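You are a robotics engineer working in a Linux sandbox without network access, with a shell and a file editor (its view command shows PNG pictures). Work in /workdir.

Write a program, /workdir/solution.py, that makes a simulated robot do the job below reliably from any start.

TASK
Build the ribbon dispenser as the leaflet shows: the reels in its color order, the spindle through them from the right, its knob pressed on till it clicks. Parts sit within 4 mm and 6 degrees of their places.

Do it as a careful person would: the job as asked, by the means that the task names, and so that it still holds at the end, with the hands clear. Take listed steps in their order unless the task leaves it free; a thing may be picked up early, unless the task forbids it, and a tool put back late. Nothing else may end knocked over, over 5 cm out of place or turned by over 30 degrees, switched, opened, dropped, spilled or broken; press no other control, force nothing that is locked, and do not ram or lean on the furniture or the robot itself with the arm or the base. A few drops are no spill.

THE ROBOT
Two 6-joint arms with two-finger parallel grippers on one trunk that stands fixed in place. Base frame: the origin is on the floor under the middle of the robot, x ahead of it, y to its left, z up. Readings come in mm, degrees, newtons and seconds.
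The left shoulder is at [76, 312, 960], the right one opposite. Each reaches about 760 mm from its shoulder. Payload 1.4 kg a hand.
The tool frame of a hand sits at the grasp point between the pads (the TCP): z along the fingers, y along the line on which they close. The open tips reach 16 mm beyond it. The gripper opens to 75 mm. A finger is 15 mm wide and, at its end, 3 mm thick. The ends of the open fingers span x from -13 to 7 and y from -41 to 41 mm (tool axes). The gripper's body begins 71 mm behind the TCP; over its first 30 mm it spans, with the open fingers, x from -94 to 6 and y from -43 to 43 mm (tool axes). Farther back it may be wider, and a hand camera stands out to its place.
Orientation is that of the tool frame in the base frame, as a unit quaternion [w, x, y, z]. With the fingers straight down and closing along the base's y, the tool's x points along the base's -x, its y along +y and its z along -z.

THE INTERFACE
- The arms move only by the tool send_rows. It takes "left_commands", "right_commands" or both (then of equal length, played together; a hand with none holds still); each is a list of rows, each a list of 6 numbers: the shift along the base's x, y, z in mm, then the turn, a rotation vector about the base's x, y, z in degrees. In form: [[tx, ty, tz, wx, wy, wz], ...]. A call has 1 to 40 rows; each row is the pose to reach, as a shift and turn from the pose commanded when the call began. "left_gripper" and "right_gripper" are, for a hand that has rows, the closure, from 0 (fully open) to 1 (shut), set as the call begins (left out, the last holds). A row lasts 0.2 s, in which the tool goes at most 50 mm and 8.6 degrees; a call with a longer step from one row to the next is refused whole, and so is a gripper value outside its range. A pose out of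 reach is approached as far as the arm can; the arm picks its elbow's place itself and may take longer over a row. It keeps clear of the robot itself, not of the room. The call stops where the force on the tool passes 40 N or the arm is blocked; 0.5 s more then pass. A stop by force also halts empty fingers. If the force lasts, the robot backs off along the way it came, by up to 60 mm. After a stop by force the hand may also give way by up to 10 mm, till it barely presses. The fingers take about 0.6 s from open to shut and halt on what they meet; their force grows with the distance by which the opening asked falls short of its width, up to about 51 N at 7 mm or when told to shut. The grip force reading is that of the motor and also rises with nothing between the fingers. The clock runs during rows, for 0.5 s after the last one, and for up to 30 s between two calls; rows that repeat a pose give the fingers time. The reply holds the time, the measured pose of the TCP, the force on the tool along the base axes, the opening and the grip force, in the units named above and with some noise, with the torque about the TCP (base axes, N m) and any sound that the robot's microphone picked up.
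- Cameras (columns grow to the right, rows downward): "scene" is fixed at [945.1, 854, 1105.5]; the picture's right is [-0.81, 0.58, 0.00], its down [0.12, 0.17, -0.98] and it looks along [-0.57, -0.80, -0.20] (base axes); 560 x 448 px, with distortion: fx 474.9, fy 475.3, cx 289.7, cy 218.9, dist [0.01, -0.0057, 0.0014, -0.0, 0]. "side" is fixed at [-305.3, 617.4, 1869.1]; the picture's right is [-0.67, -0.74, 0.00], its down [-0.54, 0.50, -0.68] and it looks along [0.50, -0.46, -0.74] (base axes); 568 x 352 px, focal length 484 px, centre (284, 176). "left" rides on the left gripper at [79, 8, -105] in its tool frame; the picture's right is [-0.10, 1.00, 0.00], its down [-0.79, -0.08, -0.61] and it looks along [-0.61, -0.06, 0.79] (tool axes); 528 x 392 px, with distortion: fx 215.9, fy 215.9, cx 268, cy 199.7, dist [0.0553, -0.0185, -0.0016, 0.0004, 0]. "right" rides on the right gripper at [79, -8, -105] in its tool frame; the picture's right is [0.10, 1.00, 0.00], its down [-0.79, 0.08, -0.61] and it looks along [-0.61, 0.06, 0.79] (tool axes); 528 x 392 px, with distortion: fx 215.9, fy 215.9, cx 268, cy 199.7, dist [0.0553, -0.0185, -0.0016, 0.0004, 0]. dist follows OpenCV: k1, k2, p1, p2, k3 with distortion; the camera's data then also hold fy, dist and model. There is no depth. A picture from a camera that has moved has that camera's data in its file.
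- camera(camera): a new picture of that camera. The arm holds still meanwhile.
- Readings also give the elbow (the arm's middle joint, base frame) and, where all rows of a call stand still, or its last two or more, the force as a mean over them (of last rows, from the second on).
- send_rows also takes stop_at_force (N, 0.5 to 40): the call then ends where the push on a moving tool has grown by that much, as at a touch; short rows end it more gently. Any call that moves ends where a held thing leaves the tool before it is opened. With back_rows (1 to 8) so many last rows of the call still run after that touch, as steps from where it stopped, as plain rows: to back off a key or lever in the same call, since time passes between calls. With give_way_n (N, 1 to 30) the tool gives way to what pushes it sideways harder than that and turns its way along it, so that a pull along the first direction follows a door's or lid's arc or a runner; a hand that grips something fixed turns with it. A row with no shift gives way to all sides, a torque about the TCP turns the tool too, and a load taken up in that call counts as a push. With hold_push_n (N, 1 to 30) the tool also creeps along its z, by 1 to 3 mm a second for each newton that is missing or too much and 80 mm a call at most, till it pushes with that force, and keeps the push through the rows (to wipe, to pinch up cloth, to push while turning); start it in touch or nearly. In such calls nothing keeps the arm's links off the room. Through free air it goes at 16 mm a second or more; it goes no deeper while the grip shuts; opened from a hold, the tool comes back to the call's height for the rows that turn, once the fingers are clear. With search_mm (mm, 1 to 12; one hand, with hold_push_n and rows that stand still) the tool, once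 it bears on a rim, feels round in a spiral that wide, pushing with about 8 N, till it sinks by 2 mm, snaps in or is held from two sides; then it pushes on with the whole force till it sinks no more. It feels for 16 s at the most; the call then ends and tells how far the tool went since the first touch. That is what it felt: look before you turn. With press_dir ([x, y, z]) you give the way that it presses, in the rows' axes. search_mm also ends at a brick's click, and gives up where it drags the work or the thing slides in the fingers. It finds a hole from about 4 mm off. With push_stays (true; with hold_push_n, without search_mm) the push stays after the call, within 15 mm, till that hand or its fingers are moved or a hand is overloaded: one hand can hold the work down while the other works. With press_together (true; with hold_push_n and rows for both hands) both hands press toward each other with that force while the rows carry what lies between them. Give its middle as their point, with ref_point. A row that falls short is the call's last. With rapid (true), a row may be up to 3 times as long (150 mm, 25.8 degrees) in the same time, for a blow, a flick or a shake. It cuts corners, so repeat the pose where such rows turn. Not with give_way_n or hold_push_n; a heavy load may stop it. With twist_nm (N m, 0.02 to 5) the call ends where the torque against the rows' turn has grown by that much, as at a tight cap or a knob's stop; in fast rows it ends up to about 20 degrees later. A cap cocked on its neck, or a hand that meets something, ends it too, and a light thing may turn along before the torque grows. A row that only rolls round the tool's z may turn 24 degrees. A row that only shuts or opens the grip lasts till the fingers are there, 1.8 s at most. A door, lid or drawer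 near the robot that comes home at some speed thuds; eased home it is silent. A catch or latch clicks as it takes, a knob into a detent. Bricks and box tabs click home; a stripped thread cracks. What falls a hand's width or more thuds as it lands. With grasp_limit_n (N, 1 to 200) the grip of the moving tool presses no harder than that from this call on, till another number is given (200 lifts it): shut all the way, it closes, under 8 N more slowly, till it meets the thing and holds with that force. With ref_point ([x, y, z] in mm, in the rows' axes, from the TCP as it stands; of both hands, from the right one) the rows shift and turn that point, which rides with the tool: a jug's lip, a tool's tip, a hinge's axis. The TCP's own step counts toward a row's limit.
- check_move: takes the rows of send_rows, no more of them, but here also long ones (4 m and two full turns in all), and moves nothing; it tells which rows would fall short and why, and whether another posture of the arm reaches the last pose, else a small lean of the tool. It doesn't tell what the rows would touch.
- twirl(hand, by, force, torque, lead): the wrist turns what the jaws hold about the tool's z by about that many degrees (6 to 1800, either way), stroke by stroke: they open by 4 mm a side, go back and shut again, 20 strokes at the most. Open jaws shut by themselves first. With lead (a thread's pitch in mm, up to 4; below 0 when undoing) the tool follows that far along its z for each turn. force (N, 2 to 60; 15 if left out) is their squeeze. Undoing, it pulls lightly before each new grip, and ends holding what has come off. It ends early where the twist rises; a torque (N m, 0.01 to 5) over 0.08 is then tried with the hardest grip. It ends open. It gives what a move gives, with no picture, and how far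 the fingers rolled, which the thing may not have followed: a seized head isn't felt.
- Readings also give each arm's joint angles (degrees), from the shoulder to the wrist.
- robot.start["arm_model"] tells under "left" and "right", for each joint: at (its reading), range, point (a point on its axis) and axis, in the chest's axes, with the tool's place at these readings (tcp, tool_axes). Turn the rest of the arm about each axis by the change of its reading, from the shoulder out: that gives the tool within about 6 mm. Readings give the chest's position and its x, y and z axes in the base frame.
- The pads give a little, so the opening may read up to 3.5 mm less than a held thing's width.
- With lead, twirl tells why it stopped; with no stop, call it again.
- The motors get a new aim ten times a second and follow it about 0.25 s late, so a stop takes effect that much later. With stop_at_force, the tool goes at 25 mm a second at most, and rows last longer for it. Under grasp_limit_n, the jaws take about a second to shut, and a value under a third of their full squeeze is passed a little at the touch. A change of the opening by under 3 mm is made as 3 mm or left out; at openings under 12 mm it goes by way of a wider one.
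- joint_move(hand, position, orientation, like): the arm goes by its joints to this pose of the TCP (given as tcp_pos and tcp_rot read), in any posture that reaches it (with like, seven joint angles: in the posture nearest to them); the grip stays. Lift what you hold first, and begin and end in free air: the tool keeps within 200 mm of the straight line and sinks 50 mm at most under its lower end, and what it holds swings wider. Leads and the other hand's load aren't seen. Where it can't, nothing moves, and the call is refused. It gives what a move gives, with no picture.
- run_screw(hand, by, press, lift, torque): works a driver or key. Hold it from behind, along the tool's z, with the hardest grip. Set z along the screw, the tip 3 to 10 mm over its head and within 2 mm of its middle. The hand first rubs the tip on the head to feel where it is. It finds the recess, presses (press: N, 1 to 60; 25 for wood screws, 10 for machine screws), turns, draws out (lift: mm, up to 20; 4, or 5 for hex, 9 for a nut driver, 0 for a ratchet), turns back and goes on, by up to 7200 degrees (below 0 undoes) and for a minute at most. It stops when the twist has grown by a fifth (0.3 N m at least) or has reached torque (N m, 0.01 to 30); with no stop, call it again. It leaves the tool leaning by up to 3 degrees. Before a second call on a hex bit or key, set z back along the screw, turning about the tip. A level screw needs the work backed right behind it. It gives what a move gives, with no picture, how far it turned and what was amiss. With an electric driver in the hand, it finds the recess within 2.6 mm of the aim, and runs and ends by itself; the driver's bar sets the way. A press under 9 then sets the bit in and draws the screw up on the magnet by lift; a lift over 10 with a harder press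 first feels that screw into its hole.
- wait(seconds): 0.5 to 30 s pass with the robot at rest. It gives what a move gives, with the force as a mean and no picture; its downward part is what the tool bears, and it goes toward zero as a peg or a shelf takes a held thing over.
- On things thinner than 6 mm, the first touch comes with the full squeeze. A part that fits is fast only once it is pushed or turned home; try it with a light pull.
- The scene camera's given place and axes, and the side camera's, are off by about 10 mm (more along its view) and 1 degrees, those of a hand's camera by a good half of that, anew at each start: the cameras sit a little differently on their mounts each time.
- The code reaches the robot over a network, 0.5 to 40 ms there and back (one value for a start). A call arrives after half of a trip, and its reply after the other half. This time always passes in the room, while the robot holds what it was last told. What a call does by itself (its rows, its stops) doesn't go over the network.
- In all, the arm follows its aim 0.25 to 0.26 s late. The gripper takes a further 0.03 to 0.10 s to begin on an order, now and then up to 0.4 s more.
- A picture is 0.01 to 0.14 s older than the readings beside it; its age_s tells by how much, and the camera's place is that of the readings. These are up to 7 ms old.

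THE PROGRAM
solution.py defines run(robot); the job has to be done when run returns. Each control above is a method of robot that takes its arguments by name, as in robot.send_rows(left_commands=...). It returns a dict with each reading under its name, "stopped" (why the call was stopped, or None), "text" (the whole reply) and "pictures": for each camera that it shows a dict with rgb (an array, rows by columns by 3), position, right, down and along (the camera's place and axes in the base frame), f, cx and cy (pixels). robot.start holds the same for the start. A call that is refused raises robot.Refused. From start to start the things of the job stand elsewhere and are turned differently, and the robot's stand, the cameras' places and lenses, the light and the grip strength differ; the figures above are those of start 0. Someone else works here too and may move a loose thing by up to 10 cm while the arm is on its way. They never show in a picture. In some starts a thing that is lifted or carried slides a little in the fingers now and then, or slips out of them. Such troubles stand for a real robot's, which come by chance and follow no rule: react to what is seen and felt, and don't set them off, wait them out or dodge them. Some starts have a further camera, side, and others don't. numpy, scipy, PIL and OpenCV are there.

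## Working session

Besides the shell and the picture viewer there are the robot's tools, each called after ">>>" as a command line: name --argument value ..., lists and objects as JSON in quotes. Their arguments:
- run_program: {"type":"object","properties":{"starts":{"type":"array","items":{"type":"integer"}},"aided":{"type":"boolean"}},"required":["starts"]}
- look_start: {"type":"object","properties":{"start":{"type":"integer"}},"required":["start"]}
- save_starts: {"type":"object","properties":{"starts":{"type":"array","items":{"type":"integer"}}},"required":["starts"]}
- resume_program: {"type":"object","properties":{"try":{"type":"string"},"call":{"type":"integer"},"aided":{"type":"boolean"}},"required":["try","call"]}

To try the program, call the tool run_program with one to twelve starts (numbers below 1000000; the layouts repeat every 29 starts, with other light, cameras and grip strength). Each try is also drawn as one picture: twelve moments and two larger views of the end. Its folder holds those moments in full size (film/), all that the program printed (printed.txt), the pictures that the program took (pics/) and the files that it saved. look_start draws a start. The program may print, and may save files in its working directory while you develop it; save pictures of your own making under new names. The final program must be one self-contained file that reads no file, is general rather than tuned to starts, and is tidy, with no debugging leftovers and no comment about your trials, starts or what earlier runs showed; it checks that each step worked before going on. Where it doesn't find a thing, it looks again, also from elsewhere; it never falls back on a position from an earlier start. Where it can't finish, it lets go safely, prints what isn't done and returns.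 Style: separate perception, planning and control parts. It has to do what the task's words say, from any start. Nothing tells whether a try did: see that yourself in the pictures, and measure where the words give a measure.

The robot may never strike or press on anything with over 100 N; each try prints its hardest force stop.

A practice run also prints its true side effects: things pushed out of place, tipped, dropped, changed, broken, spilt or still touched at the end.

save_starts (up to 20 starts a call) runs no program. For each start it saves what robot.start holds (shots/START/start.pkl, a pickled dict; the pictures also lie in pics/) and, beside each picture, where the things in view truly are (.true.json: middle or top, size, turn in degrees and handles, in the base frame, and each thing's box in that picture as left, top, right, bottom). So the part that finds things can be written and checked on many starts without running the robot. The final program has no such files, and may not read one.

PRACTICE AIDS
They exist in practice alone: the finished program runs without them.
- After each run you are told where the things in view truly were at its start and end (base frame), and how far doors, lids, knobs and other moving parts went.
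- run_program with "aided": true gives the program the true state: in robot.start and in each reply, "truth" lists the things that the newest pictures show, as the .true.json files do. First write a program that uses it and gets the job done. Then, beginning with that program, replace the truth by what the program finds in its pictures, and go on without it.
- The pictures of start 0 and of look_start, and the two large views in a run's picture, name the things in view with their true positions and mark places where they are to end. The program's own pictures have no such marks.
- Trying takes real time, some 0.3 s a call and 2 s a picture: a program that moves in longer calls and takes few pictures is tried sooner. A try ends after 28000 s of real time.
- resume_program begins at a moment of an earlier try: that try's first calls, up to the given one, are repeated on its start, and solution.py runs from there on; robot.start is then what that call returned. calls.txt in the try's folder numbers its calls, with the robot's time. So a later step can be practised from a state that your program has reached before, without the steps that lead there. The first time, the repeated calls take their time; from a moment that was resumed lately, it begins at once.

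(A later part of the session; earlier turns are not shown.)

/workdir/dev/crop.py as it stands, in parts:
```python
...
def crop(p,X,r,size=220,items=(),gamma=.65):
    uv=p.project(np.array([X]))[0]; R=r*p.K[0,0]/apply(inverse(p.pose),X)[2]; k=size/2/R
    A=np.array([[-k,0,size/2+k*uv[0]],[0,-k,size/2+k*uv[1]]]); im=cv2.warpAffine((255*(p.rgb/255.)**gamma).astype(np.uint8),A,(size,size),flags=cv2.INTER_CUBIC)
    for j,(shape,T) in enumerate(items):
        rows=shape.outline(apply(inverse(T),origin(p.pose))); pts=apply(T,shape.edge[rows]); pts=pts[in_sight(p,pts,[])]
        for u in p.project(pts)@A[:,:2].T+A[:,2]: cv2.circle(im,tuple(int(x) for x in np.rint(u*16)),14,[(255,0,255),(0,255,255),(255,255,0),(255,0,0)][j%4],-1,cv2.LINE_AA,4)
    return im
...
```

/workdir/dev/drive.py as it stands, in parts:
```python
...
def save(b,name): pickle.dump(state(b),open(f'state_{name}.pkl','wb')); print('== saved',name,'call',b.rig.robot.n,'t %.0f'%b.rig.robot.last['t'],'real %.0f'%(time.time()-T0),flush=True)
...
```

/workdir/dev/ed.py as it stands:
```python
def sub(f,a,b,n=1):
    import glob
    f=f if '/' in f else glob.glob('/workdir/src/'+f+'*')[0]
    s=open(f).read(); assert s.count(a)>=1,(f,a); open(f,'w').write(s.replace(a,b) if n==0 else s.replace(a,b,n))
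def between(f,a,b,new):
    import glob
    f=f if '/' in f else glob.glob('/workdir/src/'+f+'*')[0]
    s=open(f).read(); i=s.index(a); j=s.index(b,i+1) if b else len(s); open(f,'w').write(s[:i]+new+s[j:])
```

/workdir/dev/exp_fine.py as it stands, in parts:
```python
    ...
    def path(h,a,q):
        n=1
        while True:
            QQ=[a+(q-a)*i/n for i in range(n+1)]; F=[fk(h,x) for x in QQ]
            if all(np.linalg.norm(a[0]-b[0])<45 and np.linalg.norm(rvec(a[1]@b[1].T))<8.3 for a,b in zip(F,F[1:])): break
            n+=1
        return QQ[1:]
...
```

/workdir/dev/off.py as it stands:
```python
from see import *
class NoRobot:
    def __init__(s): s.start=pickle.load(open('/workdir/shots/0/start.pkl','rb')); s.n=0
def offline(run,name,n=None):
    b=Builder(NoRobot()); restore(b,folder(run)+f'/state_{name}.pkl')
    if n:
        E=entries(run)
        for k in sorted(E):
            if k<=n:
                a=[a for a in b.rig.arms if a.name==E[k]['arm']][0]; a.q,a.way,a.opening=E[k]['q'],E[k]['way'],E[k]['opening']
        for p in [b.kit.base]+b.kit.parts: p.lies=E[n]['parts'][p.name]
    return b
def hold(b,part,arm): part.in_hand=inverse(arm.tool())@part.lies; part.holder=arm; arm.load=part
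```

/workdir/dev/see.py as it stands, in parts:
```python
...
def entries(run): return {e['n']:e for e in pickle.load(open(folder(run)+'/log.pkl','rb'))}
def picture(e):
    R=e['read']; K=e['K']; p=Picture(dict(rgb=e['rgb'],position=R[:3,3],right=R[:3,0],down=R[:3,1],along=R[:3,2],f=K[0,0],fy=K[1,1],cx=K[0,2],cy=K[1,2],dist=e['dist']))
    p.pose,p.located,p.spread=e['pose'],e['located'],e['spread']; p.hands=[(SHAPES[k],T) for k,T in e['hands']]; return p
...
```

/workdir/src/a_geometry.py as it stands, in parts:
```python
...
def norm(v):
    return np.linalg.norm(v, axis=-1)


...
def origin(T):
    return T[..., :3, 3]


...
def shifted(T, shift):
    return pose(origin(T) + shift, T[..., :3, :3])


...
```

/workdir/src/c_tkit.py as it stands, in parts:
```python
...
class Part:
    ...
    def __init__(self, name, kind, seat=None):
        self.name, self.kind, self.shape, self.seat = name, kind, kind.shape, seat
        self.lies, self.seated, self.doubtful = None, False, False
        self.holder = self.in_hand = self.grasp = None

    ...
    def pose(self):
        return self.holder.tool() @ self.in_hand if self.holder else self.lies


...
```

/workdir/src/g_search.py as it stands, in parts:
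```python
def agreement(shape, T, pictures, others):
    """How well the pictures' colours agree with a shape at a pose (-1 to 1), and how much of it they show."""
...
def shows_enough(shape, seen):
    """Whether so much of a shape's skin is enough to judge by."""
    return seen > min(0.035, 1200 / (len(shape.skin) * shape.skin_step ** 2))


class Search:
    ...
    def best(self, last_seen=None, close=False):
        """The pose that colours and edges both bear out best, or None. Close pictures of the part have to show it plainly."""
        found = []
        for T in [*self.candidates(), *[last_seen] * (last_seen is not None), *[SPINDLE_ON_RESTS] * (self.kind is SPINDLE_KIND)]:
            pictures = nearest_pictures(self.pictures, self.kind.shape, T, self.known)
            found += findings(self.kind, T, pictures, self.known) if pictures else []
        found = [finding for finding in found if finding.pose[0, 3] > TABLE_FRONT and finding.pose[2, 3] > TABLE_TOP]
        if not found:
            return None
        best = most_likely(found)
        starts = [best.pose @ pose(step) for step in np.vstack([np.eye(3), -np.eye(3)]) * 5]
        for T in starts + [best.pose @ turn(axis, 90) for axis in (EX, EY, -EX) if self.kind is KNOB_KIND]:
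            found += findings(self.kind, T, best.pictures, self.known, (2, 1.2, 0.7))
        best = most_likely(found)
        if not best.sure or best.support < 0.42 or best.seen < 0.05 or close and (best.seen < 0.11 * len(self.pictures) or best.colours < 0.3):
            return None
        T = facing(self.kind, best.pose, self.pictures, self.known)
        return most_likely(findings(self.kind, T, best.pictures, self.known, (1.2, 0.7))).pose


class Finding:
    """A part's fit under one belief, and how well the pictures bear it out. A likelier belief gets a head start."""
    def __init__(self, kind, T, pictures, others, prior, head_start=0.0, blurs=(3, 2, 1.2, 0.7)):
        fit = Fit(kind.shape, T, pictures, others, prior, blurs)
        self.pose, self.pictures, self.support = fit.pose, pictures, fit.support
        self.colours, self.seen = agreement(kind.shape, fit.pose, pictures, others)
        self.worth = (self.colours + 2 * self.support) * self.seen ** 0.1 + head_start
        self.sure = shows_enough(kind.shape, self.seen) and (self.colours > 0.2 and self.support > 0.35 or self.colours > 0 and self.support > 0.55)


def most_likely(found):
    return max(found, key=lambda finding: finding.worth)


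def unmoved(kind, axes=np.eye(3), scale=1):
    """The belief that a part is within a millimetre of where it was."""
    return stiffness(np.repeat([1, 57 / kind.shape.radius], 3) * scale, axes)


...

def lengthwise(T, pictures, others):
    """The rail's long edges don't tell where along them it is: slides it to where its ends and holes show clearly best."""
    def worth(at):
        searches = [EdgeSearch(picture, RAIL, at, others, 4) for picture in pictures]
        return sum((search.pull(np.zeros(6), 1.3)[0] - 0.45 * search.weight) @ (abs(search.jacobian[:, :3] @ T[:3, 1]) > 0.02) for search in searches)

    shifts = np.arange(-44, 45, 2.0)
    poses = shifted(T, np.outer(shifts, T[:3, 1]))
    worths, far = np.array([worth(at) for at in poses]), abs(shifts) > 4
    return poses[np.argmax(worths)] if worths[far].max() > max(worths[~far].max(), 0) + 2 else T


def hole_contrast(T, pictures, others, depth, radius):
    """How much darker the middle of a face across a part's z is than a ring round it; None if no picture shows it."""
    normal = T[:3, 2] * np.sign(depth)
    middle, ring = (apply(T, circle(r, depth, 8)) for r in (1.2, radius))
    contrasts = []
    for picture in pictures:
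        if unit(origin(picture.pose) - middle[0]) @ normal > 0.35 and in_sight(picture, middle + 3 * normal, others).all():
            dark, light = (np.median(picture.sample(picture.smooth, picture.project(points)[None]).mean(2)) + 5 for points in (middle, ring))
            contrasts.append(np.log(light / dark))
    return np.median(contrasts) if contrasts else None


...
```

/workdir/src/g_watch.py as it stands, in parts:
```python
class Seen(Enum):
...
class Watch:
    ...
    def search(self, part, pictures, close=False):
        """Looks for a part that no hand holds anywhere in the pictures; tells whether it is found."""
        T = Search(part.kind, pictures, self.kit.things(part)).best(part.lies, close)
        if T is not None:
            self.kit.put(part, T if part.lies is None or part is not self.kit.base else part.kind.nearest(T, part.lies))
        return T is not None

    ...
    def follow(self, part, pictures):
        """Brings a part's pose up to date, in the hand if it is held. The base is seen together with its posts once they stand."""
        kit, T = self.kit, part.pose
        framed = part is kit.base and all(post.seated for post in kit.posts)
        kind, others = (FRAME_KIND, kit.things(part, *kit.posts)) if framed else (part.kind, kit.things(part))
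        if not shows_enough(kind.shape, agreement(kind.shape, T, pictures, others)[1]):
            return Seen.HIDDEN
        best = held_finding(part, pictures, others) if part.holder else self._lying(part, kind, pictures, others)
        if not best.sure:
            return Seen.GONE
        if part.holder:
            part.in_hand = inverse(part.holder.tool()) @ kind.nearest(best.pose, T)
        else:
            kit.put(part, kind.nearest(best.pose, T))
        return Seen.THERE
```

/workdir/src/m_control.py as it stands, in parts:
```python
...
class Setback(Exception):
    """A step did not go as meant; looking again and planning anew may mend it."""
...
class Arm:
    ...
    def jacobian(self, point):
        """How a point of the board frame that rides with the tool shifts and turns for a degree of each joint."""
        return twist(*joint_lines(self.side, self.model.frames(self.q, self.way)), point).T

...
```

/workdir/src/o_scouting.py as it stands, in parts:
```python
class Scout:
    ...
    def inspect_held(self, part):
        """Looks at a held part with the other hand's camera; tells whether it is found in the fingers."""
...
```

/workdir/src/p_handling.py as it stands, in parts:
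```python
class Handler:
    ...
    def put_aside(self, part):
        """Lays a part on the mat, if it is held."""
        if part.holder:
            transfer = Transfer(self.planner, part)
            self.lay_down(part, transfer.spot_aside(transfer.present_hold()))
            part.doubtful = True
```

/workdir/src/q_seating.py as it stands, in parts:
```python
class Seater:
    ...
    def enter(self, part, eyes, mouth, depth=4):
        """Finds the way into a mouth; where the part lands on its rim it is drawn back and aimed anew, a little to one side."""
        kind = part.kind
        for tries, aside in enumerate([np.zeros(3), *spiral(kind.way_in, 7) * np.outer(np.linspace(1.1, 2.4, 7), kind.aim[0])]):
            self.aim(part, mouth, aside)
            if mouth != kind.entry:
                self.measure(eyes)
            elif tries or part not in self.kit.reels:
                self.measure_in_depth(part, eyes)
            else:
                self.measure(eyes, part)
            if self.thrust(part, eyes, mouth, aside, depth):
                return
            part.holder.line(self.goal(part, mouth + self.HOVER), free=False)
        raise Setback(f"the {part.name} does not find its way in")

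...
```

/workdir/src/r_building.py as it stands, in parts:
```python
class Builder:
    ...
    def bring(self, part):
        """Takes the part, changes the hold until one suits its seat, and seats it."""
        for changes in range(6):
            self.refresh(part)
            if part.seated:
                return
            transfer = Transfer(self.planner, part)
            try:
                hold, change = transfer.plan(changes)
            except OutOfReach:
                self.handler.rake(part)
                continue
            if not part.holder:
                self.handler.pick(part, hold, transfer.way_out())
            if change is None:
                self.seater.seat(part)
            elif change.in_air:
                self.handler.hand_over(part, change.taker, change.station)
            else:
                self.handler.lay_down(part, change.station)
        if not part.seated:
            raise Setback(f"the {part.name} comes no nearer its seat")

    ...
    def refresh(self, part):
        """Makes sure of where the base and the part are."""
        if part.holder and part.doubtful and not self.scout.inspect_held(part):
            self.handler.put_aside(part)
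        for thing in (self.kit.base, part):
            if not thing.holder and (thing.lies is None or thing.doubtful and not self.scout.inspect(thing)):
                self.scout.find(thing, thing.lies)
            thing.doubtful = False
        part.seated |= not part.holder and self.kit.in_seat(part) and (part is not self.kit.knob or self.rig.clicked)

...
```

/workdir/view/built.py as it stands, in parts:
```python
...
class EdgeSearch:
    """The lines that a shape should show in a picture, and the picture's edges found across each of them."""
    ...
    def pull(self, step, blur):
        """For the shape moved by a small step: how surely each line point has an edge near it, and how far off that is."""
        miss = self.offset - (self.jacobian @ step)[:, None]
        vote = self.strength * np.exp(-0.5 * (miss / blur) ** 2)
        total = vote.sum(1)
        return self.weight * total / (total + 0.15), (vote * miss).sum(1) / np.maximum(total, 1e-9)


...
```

```bash
cd /workdir && grep -c "does not find its way in" runs/03[3-9]*/full.txt | grep -v ":0"; grep -h "^[a-z ]*: " runs/03[5-9]*/full.txt | grep -v "^\[" | sed 's/[0-9]\+/N/g' | sort | uniq -c | sort -rn | head -40; cat src/m_control.py
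```

```text
runs/033_start24/full.txt:1
runs/034_start13/full.txt:1
runs/036_start10/full.txt:1
runs/036_start14/full.txt:1
runs/036_start24/full.txt:4
runs/037_start20/full.txt:1
runs/039_start29/full.txt:8
     47 top rail: the top rail can't be reached
      8 top rail: the top rail does not find its way in
      8 left post: a move ended early (out of reach)
      7 red reel: the red reel is not seen where it should be
      5 knob: the left arm has met something
      4 green reel: the green reel is N mm and N degrees from where it was
      3 right post: the right post does not find its way in
      3 red reel: the red reel is N mm and N degrees from where it was
      3 red reel: the red reel can't be seated as it is held
      2 spindle: the spindle does not find its way in
      2 pink reel: no clear way is found for the right arm
      2 left post: the left post does not find its way in
      2 knob: the knob is N mm and N degrees from where it was
      2 blue reel: the blue reel is N mm and N degrees from where it was
      1 yellow reel: the yellow reel is not where it was
      1 while withdrawing: a move ended early (out of reach)
      1 top rail: the top rail is N mm and N degrees from where it was
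      1 top rail: the top rail comes no nearer its seat
      1 top rail: a move ended early (stopped in row N (right hand): the held thing left the tool; the commanded pose is now the measured one)
      1 right post: the right post can't be seated as it is held
      1 right post: a move ended early (out of reach)
      1 red reel: the base is not seen where it should be
      1 left post: the left post is not seen where it should be
      1 left post: the base is not seen where it should be
      1 knob: the base is not seen where it should be
      1 knob: a move ended early (stopped in row N (right hand): the arm was blocked; the commanded pose is now the measured one)
      1 knob: a move ended early (stopped in row N (left hand): the held thing left the tool; the commanded pose is now the measured one)
      1 blue reel: a move ended early (stopped in row N (right hand): the held thing left the tool; the commanded pose is now the measured one)
      1 blue reel: a move ended early (out of reach)
# ======================================================================================
# Control: the joints are soft and stick, so commands lead them and readings close the loop.
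# ======================================================================================


class Setback(Exception):
    """A step did not go as meant; looking again and planning anew may mend it."""


class Blocked(Setback):
    """The robot ended a call because a tool stayed far behind its command."""


class OutOfReach(Setback):
    """No grasp reaches a part where it lies."""


class GiveUp(Exception):
    """The job can't be finished."""


def eased(start, end, count):
    share = (1 - np.cos(np.arange(1, count + 1) / count * np.pi)) / 2
    return start + np.outer(share, end - start)


class Arm:
    """One arm: its readings, where it truly is, and the commands that take it along a path of joint angles."""

    STIFFNESS = np.array([1.4, 1.4, 1.4, 0.17, 0.17, 0.17])
    FRICTION = np.array([0.48, 0.5, 1.0, 1.42, 1.08, 0.9])
    FRICTION_UNDER_LOAD = np.array([0, 0.135, 0.03, 0, 0, 0])
    SAG = np.array([0, -0.15, -0.15, 0, 0, 0])
    SCATTER = np.array([0.15, 0.15, 0.25, 0.22, 0.18, 0.18])

    def __init__(self, rig, name, reply):
        self.rig, self.name, self.side = rig, name, SIDES[name]
        self.model = ArmModel(self.side)
        self.q, self.way = read_joints(name, reply), np.zeros(6)
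        self.command = self.q
        self.lag = np.zeros((2, 6))
        self.load, self.snagged = None, False
        self.read(reply)

    def read(self, reply):
        q = read_joints(self.name, reply)
        self.way = np.clip(self.way + (q - self.q) / 0.17, -1, 1)
        self.q, self.opening = q, reply[self.name + "_opening"]
        self.leant = any("leant" in line and self.name in line for line in reply["text"].splitlines())

    def tool(self):
        return self.model.frames(self.q, self.way)[6]

    def jacobian(self, point):
        """How a point of the board frame that rides with the tool shifts and turns for a degree of each joint."""
        return twist(*joint_lines(self.side, self.model.frames(self.q, self.way)), point).T

    def bend(self, force, point):
        """By how much the command must lead the joints for the tool to push with this force at this point."""
        return np.degrees(self.jacobian(point)[:3].T @ force) / 1000 / self.STIFFNESS

    def resting(self, q):
        """The command under which joints at q feel no pull either way."""
        return q + self.SAG + self.lag.mean(0)

    def leading(self, q, way):
        """The command under which joints that move this way come to q."""
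        band = self.FRICTION + self.FRICTION_UNDER_LOAD * abs(weight_torques(self.side, q))
        return self.resting(q) + way * (band + (self.lag[1] - self.lag[0]) / 2)

    def _ways(self, path):
        steps = np.diff(np.vstack([self.q, path]), axis=0)
        return np.sign(steps) * np.clip(abs(steps) / 0.02, 0, 1)

    def follow(self, path, free=True):
        """Goes along joint angles, one a row. In free air it learns from how far the joints end off."""
        path, start, way = np.array(path), self.q, self._ways(path)
        commands = list(self.leading(path, way))
        self.rig.send({self: commands + 2 * commands[-1:] + [self.resting(path[-1])]})
        if free:
            miss = difference(chain(self.side, path[-1])[6], chain(self.side, self.q)[6])
            self.snagged = self.leant or norm(miss[:3]) > 12 and norm(miss[3:]) > 3
            if self.snagged:
                raise Setback(f"the {self.name} arm has met something")
            short = np.clip(path[-1] - self.q, -0.6, 0.6)
            stuck = abs(self.q - start) < 0.04
            short = np.where(stuck, way[-1] * 0.4, short)
            self.lag += 0.3 * short * [way[-1] <= -1, way[-1] >= 1]
            self.lag = np.clip(self.lag, -1, 1)

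    def _through(self, corners):
        """Joint angles along straight lines in joint space from corner to corner."""
        path = []
        for start, end in zip([self.q] + corners[:-1], corners):
            tools = chain(self.side, np.linspace(start, end, 5))[:, 6]
            length = norm(np.diff(origin(tools), axis=0)).sum()
            path += list(eased(start, end, int(max(length / 20, abs(end - start).max() / 4)) + 3))

    def swing(self, corners):
        self.follow(self._through(corners))

    def may_swing(self, corners, later=()):
        """Whether the robot's guard lets the arm go this way past its other arm, and then lets that go to later joint angles."""
        path, other = self._through(corners), self.rig.other(self)
        path = list(self.leading(path, self._ways(path))[::-1][::len(path) // (40 - len(later)) + 1][::-1])
        rows = {self.name: self.rows(np.array(path + path[-1:] * len(later)))}
        if len(later):
            rows[other.name] = other.rows(np.array([other.command] * len(path) + list(later)))
        for before, row in zip(rows[self.name], rows[self.name][1:]):
            row[3:] = min(row[3:], row[3:] - 360 * unit(row[3:]), key=lambda turned: norm(turned - before[3:]))
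        try:
            return "other arm" not in self.rig.robot.check_move(**{name + "_commands": own.tolist() for name, own in rows.items()})["text"]
        except self.rig.robot.Refused:
            return True

    def straight(self, start, target, step):
        """Joint angles along a straight line of the tool."""
        way = difference(target, start)
        tools = nudged(start, eased(0 * way, way, int(max(norm(way[:3]) / step, norm(way[3:]) * 2.5 / step)) + 2))
        if self.model.room(tools).min() < min(0.5, self.model.room(start) - 0.3):
            raise Setback(f"the {self.name} arm can't follow a line")
        return self.model.joints_for(tools, self.way)

    def line(self, target, step=7.0, free=True):
        self.follow(self.straight(self.tool(), target, step), free)

    def _misses(self, target, points, metric):
        """The scaled misses of points that ride with the tool, and how each joint changes them."""
        tool = self.tool()
        here = apply(tool, points)
        miss = np.c_[apply(target, points) - here, np.tile(difference(target, tool)[3:], (len(here), 1))]
        scale = metric / np.sqrt(len(here))
        return (miss @ scale.T).ravel(), np.vstack([scale @ self.jacobian(point) for point in here])

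    def miss(self, target, points, metric):
        return norm(self._misses(target, points, metric)[0])

    def inch(self, target, points, metric, free=True):
        """One small step toward a pose, by those few joints whose scatter is worth their help.

        points ride with the tool, and metric scales their misses and the turn so that 1 is good enough.
        Gives False, and stays, where the tool is there.
        """
        miss, J = self._misses(target, points, metric)
        if norm(miss) < 1:
            return False
        best = (np.inf, None)
        for chosen in np.array(list(itertools.product((0, 1), repeat=6)))[1:]:
            step = np.linalg.solve((J * chosen).T @ (J * chosen) + 0.02 * np.eye(6), (J * chosen).T @ miss)
            left = norm(miss - J @ step) ** 2 + 0.5 * ((J * chosen * self.SCATTER) ** 2).sum()
            best = min(best, (left, step), key=lambda option: option[0])
        self.follow([self.q + best[1]], free)
        return True

    def settle(self, target, points, metric, tries=6):
        """Inches till the tool is at the pose; tells whether it got there. If not, it may be touching, and has learnt nothing."""
        lag = self.lag.copy()
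        if all(self.inch(target, points, metric) for _ in range(tries)):
            self.lag = lag
            return False
        return True

    def stroke_for(self, point, direction):
        """The one joint that takes a point most nearly this way: its degrees for each mm gained, and the point's shift for that."""
        J = self.jacobian(point)
        gain = direction @ J[:3]
        k = np.argmax(abs(gain) / norm(J[:3].T) - 0.3 / np.maximum(abs(gain), 1e-3))
        return np.eye(6)[k] / gain[k], J[:3, k] / gain[k]

    def relax(self):
        self.rig.send({self: [self.resting(self.q)] * 2})

    def grip(self, opening, force=200):
        self.rig.send({self: [self.command] * 3}, **{self.name + "_gripper": 1 - min(opening, 75) / 75, "grasp_limit_n": force})

    def jump(self, q):
        """A move by the robot's own joint planner, after which the command is known whatever it was."""
        tool = chain(self.side, q)[6]
        reply = self.rig.robot.joint_move(hand=self.name, position=origin(tool).tolist(), like=np.insert(q, 2, 0).tolist(),
                                          orientation=np.roll(Rotation.from_matrix(tool[:3, :3]).as_quat(), 1).tolist())
        self.command = q
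        self.rig.read(reply)

    def rows(self, commands):
        return difference(chain(self.side, commands)[:, 6], chain(self.side, self.command)[6])


def tolerances(axes, shifts, turns):
    """A metric for Arm.inch: the misses that are good enough along and about these axes."""
    return np.kron(np.eye(2), axes[:3, :3].T) / np.r_[shifts, turns][:, None]


class Rig:
    """The robot's two arms and its calls."""

    def __init__(self, robot):
        self.robot = robot
        self.arms = [Arm(self, name, robot.start) for name in SIDES]
        self.clicked = False

    def other(self, arm):
        return self.arms[arm is self.arms[0]]

    def read(self, reply):
        for arm in self.arms:
            arm.read(reply)
        self.clicked |= any("heard" in line and ("snap" in line or "click" in line) for line in reply["text"].splitlines())

    def send(self, commands, **options):
        """Plays joint commands, equally many for each arm named, in rows short enough to be taken."""
        paths = {arm: np.vstack([arm.command, path]) for arm, path in commands.items()}
        steps = [difference(tools[1:], tools[:-1]) for tools in (chain(arm.side, path)[:, 6] for arm, path in paths.items())]
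        counts = np.max([np.maximum(norm(step[:, :3]) / 44, norm(step[:, 3:]) / 7.6) for step in steps], 0).astype(int) + 1
        paths = {arm: np.vstack([np.linspace(a, b, count + 1)[1:] for a, b, count in zip(path, path[1:], counts)])
                 for arm, path in paths.items()}
        for first in range(0, counts.sum(), 40):
            rows = {arm.name + "_commands": arm.rows(path[first:first + 40]).tolist() for arm, path in paths.items()}
            reply = self.robot.send_rows(**rows, **options)
            self.read(reply)
            for arm, path in paths.items():
                arm.command = path[first:first + 40][-1]
            if reply["stopped"] or "out of reach" in reply["text"]:
                self._regain(paths)
                reason = reply["stopped"] or "out of reach"
                raise (Blocked if "blocked" in reason else Setback)(f"a move ended early ({reason})")

    def _regain(self, arms):
        for arm in arms:
            try:
                arm.jump(arm.q)
            except self.robot.Refused:
                arm.command = arm.q

    def sight(self, arm):
        return Sight(arm.q, arm.way, Picture(self.robot.camera(camera=arm.name)["pictures"][arm.name]))
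```

```bash
cd /workdir && python3 - <<'E'
import sys; sys.path.insert(0,'dev')
from ed import *
between('g_search','def lengthwise(','def hole_contrast(','''def lengthwise(finding, others):
    """The rail's long edges don't tell where along them it is: slides its fit to where its ends and holes show clearly best."""
    def worth(at):
        searches = [EdgeSearch(picture, RAIL, at, others, 4) for picture in finding.pictures]
        return sum((search.pull(np.zeros(6), 1.3)[0] - 0.45 * search.weight) @ (abs(search.jacobian[:, :3] @ at[:3, 1]) > 0.02) for search in searches)

    shifts = np.arange(-90, 91, 2.25)
    poses = finding.pose @ pose(np.outer(shifts, EY))
    worths, far = np.array([worth(at) for at in poses]), abs(shifts) > 5
    if worths[far].max() < max(worths[~far].max(), 0) + 3:
        return finding
    slid = Finding(RAIL_KIND, poses[np.argmax(worths)], finding.pictures, others, unmoved(RAIL_KIND, poses[0], [1, 3, 1, 1, 1, 1]), blurs=(2, 1.2, 0.7))
    return slid if slid.worth > finding.worth - finding.head_start else finding


''')
sub('g_search','self.pose, self.pictures, self.support = fit.pose, pictures, fit.support','self.pose, self.pictures, self.support, self.head_start = fit.pose, pictures, fit.support, head_start')
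sub('g_search','''        best = most_likely(found)
        if not best.sure or''','''        best = lengthwise(most_likely(found), self.known) if self.kind is RAIL_KIND else most_likely(found)
        if not best.sure or''')
sub('g_watch','''        if not best.sure:
            return Seen.GONE''','''        if part is kit.rail:
            best = lengthwise(best, others)
        if not best.sure:
            return Seen.GONE''')
sub('c_tkit','self.lies, self.seated, self.doubtful = None, False, False','self.lies, self.seated, self.doubtful, self.misfits = None, False, False, 0')
sub('q_seating','''        raise Setback(f"the {part.name} does not find its way in")''','''        part.doubtful, part.misfits = True, part.misfits + 1
        raise Setback(f"the {part.name} does not find its way in")''')
sub('r_building','''        """Makes sure of where the base and the part are."""
        if part.holder and part.doubtful and not self.scout.inspect_held(part):
            self.handler.put_aside(part)''','''        """Makes sure of where the base and the part are. A held part that keeps missing its seat is laid down, to be taken afresh."""
        if part.holder and part.doubtful and (part.misfits > 1 or not self.scout.inspect_held(part)):
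            self.handler.put_aside(part)
            part.misfits = 0''')
sub('r_building','for changes in range(6):','for changes in range(9):')
E
cat > dev/t.py <<'E'
from off import *
import time
for run in sys.argv[1:]:
    E=entries(run); out=[]; k=0; tot=0
    for n,e in E.items():
        T=e['parts']['top rail']
        if T is None or n<60: continue
        p=picture(e)
        others=[(BY[k].shape,t) for k,t in e['parts'].items() if t is not None and k!='top rail']+[(s,np.eye(4)) for s in FIXTURES]
        if norm(origin(T)-origin(p.pose))>260 or not shows_enough(RAIL,agreement(RAIL,T,[p],others)[1]): continue
        t=time.time(); r=[]
        for s in (0,-50):
            f=Finding(RAIL_KIND,shifted(T,s*T[:3,1]),[p],others,unmoved(RAIL_KIND),0.2)
            r.append(int(round((origin(lengthwise(f,others).pose)-origin(T))@T[:3,1])))
        tot+=1
        if abs(r[0])>2 or abs(r[1])>2: out.append(f"{n}:{r[0]}/{r[1]}")
        if tot>30: break
    print(run,tot,' '.join(out),f'{(time.time()-t)/2:.2f}s')
E
cd dev && python3 t.py 039_start29 039_start35 039_start37 039_start38 039_start53 039_start55 038_start6 038_start20 038_start22 038_start18 038_start0
```

```text
039_start29 31 556:-20/-21 560:-21/-21 562:-21/-21 566:-21/-21 572:-22/-22 573:-22/-22 577:-21/-21 581:-22/-22 582:-22/-20 596:-23/-21 600:-23/-23 601:-22/-22 611:-22/-22 615:-22/-22 616:-22/-21 622:-22/-20 626:-22/-22 627:-22/-22 637:-22/-22 641:-22/-22 0.18s
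039_start35 15  0.23s
039_start37 31 625:0/-50 630:0/-50 640:0/-50 649:0/-50 666:1/-50 0.21s
039_start38 20 227:0/-50 229:0/-50 236:0/-50 389:0/-50 0.28s
039_start53 12 558:0/-51 560:0/-50 596:0/-50 0.29s
039_start55 22  0.24s
038_start6 18  0.28s
038_start20 23 489:0/-50 0.26s
038_start22 20 243:0/-50 248:0/-50 554:0/3 562:0/-5 0.27s
038_start18 14  0.20s
038_start0 11  0.17s
```

```bash
cd /workdir && cat dev/build.py && python3 dev/build.py && wc solution.py && head -40 solution.py && cat dev/full.py
```

```text
"""Concatenates src/ into the self-contained program."""
import glob,sys
DOC='''"""Builds the ribbon dispenser: posts, reels, spindle, knob and top rail, in the leaflet's order.

The hand cameras find their own true place from the cutting mat's grid, which also teaches a model of
each arm's errors. Parts are found, and followed in the hand, by fitting their shapes to the pictures.
The file runs from geometry over perception and planning to control and the steps of the job.
"""
'''
parts=[open(f).read().strip('\n') for f in sorted(glob.glob('/workdir/src/*.py'))]
out=DOC+'\n'+'\n\n\n'.join(parts)+'\n'
open(sys.argv[1] if len(sys.argv)>1 else '/workdir/solution.py','w').write(out); print(len(out.splitlines()),'lines')
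2616 lines
  2616  16946 140760 solution.py
"""Builds the ribbon dispenser: posts, reels, spindle, knob and top rail, in the leaflet's order.

The hand cameras find their own true place from the cutting mat's grid, which also teaches a model of
each arm's errors. Parts are found, and followed in the hand, by fitting their shapes to the pictures.
The file runs from geometry over perception and planning to control and the steps of the job.
"""

import itertools
from collections import namedtuple
from contextlib import suppress
from enum import Enum
from functools import partial

import cv2
import numpy as np
from scipy.ndimage import gaussian_filter
from scipy.spatial import ConvexHull
from scipy.spatial.transform import Rotation

# ======================================================================================
# Geometry: poses are 4 x 4 matrices or stacks of them, lengths are mm and angles degrees.
# ======================================================================================

EX, EY, EZ = np.eye(3)


def unit(v):
    v = np.asarray(v, float)
    return v / np.maximum(np.linalg.norm(v, axis=-1, keepdims=True), 1e-12)


def norm(v):
    return np.linalg.norm(v, axis=-1)


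def rot(vector):
    """Rotation matrices of rotation vectors."""
    vector = np.asarray(vector, float)
    return Rotation.from_rotvec(np.radians(vector).reshape(-1, 3)).as_matrix().reshape(vector.shape + (3,))

import sys
sys.path.insert(0,'/workdir/dev')
from drive import *
@guarded
def run(robot):
    b=start(robot)
    wrap(Scout,'survey',lambda *a:save(b,'survey'))
    wrap(Builder,'fit',lambda b,r,pre,part:pre or save(b,str(b.kit.parts.index(part))),lambda b,part:part.seated)
    try: b.build()
    except (GiveUp,Setback) as e: print('GIVEUP',e)
    b.withdraw()
```

>>> run_program --starts '[58,71]' --aided true

```text
start 58: the program ran to its end; ended at 1276 s after 671 calls; force stops 0; side effects: none; picture: runs/040_start58/film.png
truly, at the start (base frame, mm): dispenser base middle [555.0, -37.0, 771.0], turned -91.0 degrees; end post middle [606.0, 163.0, 799.0], turned -91.0 degrees; end post middle [607.0, 243.0, 799.0], turned -91.0 degrees; ribbon reel middle [538.0, -252.0, 760.0], turned -142.0 degrees; ribbon reel middle [434.0, 305.0, 760.0], turned -18.0 degrees; ribbon reel middle [498.0, -377.0, 760.0], turned -14.0 degrees; ribbon reel middle [392.0, 164.0, 760.0], turned 178.0 degrees; ribbon reel middle [519.0, 195.0, 760.0], turned 43.0 degrees; reel spindle middle [409.0, -41.0, 765.0], turned 179.0 degrees; top rail middle [680.0, -375.0, 753.0], turned 81.0 degrees; spindle knob middle [360.0, -240.0, 759.0], turned -75.0 degrees; ribbon dispenser board middle [515.0, -36.0, 752.0], turned -91.0 degrees
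truly, at the end (base frame, mm): dispenser base middle [555.0, -36.0, 771.0], turned -91.0 degrees; end post middle [554.0, -119.0, 805.0], turned -91.0 degrees; end post middle [556.0, 45.0, 805.0], turned -91.0 degrees; ribbon reel middle [555.0, 20.0, 802.0], turned 179.0 degrees; ribbon reel middle [555.0, -8.0, 802.0], turned -2.0 degrees; ribbon reel middle [555.0, -37.0, 803.0], turned -1.0 degrees; ribbon reel middle [554.0, -64.0, 802.0], turned -1.0 degrees; ribbon reel middle [554.0, -92.0, 802.0], turned -1.0 degrees; reel spindle middle [555.0, -40.0, 802.0], turned 179.0 degrees; top rail middle [555.0, -37.0, 849.0], turned 90.0 degrees; spindle knob middle [556.0, 62.0, 802.0], turned -1.0 degrees
green reel: no clear way is found for the right arm
The ribbon dispenser is built.

start 71: the program ran to its end; ended at 1096 s after 599 calls; force stops 0; side effects: none; picture: runs/040_start71/film.png
truly, at the start (base frame, mm): dispenser base middle [605.0, -40.0, 771.0], turned -90.0 degrees; end post middle [655.0, 160.0, 799.0], turned -90.0 degrees; end post middle [655.0, 240.0, 799.0], turned -90.0 degrees; ribbon reel middle [565.0, -260.0, 760.0], turned 90.0 degrees; ribbon reel middle [501.0, 351.0, 760.0], turned 30.0 degrees; ribbon reel middle [523.0, -400.0, 760.0], turned 162.0 degrees; ribbon reel middle [475.0, 160.0, 760.0], turned -159.0 degrees; ribbon reel middle [578.0, 196.0, 760.0], turned 72.0 degrees; reel spindle middle [459.0, -46.0, 765.0], turned -180.0 degrees; top rail middle [640.0, -302.0, 760.0], turned 82.0 degrees; spindle knob middle [496.0, -276.0, 759.0], turned 60.0 degrees
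truly, at the end (base frame, mm): dispenser base middle [605.0, -40.0, 771.0], turned -90.0 degrees; end post middle [606.0, -122.0, 805.0], turned -90.0 degrees; end post middle [605.0, 42.0, 805.0], turned -90.0 degrees; ribbon reel middle [605.0, 16.0, 802.0], turned -180.0 degrees; ribbon reel middle [605.0, -12.0, 802.0], turned -2.0 degrees; ribbon reel middle [605.0, -40.0, 802.0], turned -180.0 degrees; ribbon reel middle [605.0, -68.0, 802.0], turned -180.0 degrees; ribbon reel middle [605.0, -97.0, 802.0], turned 0.0 degrees; reel spindle middle [606.0, -43.0, 802.0], turned -180.0 degrees; top rail middle [605.0, -40.0, 849.0], turned -90.0 degrees; spindle knob middle [605.0, 59.0, 802.0], turned 0.0 degrees
The ribbon dispenser is built.
```

```bash
cd /workdir && python3 -c "
from PIL import Image
im=Image.open('runs/040_start71/film.png'); print(im.size); w,h=im.size
im.crop((0,int(h*0.55),w,h)).resize((1100,int(1100*h*0.45/w))).save('view/a.png')"; cp dev/full.py solution.py
```

```text
(1280, 1000)
```

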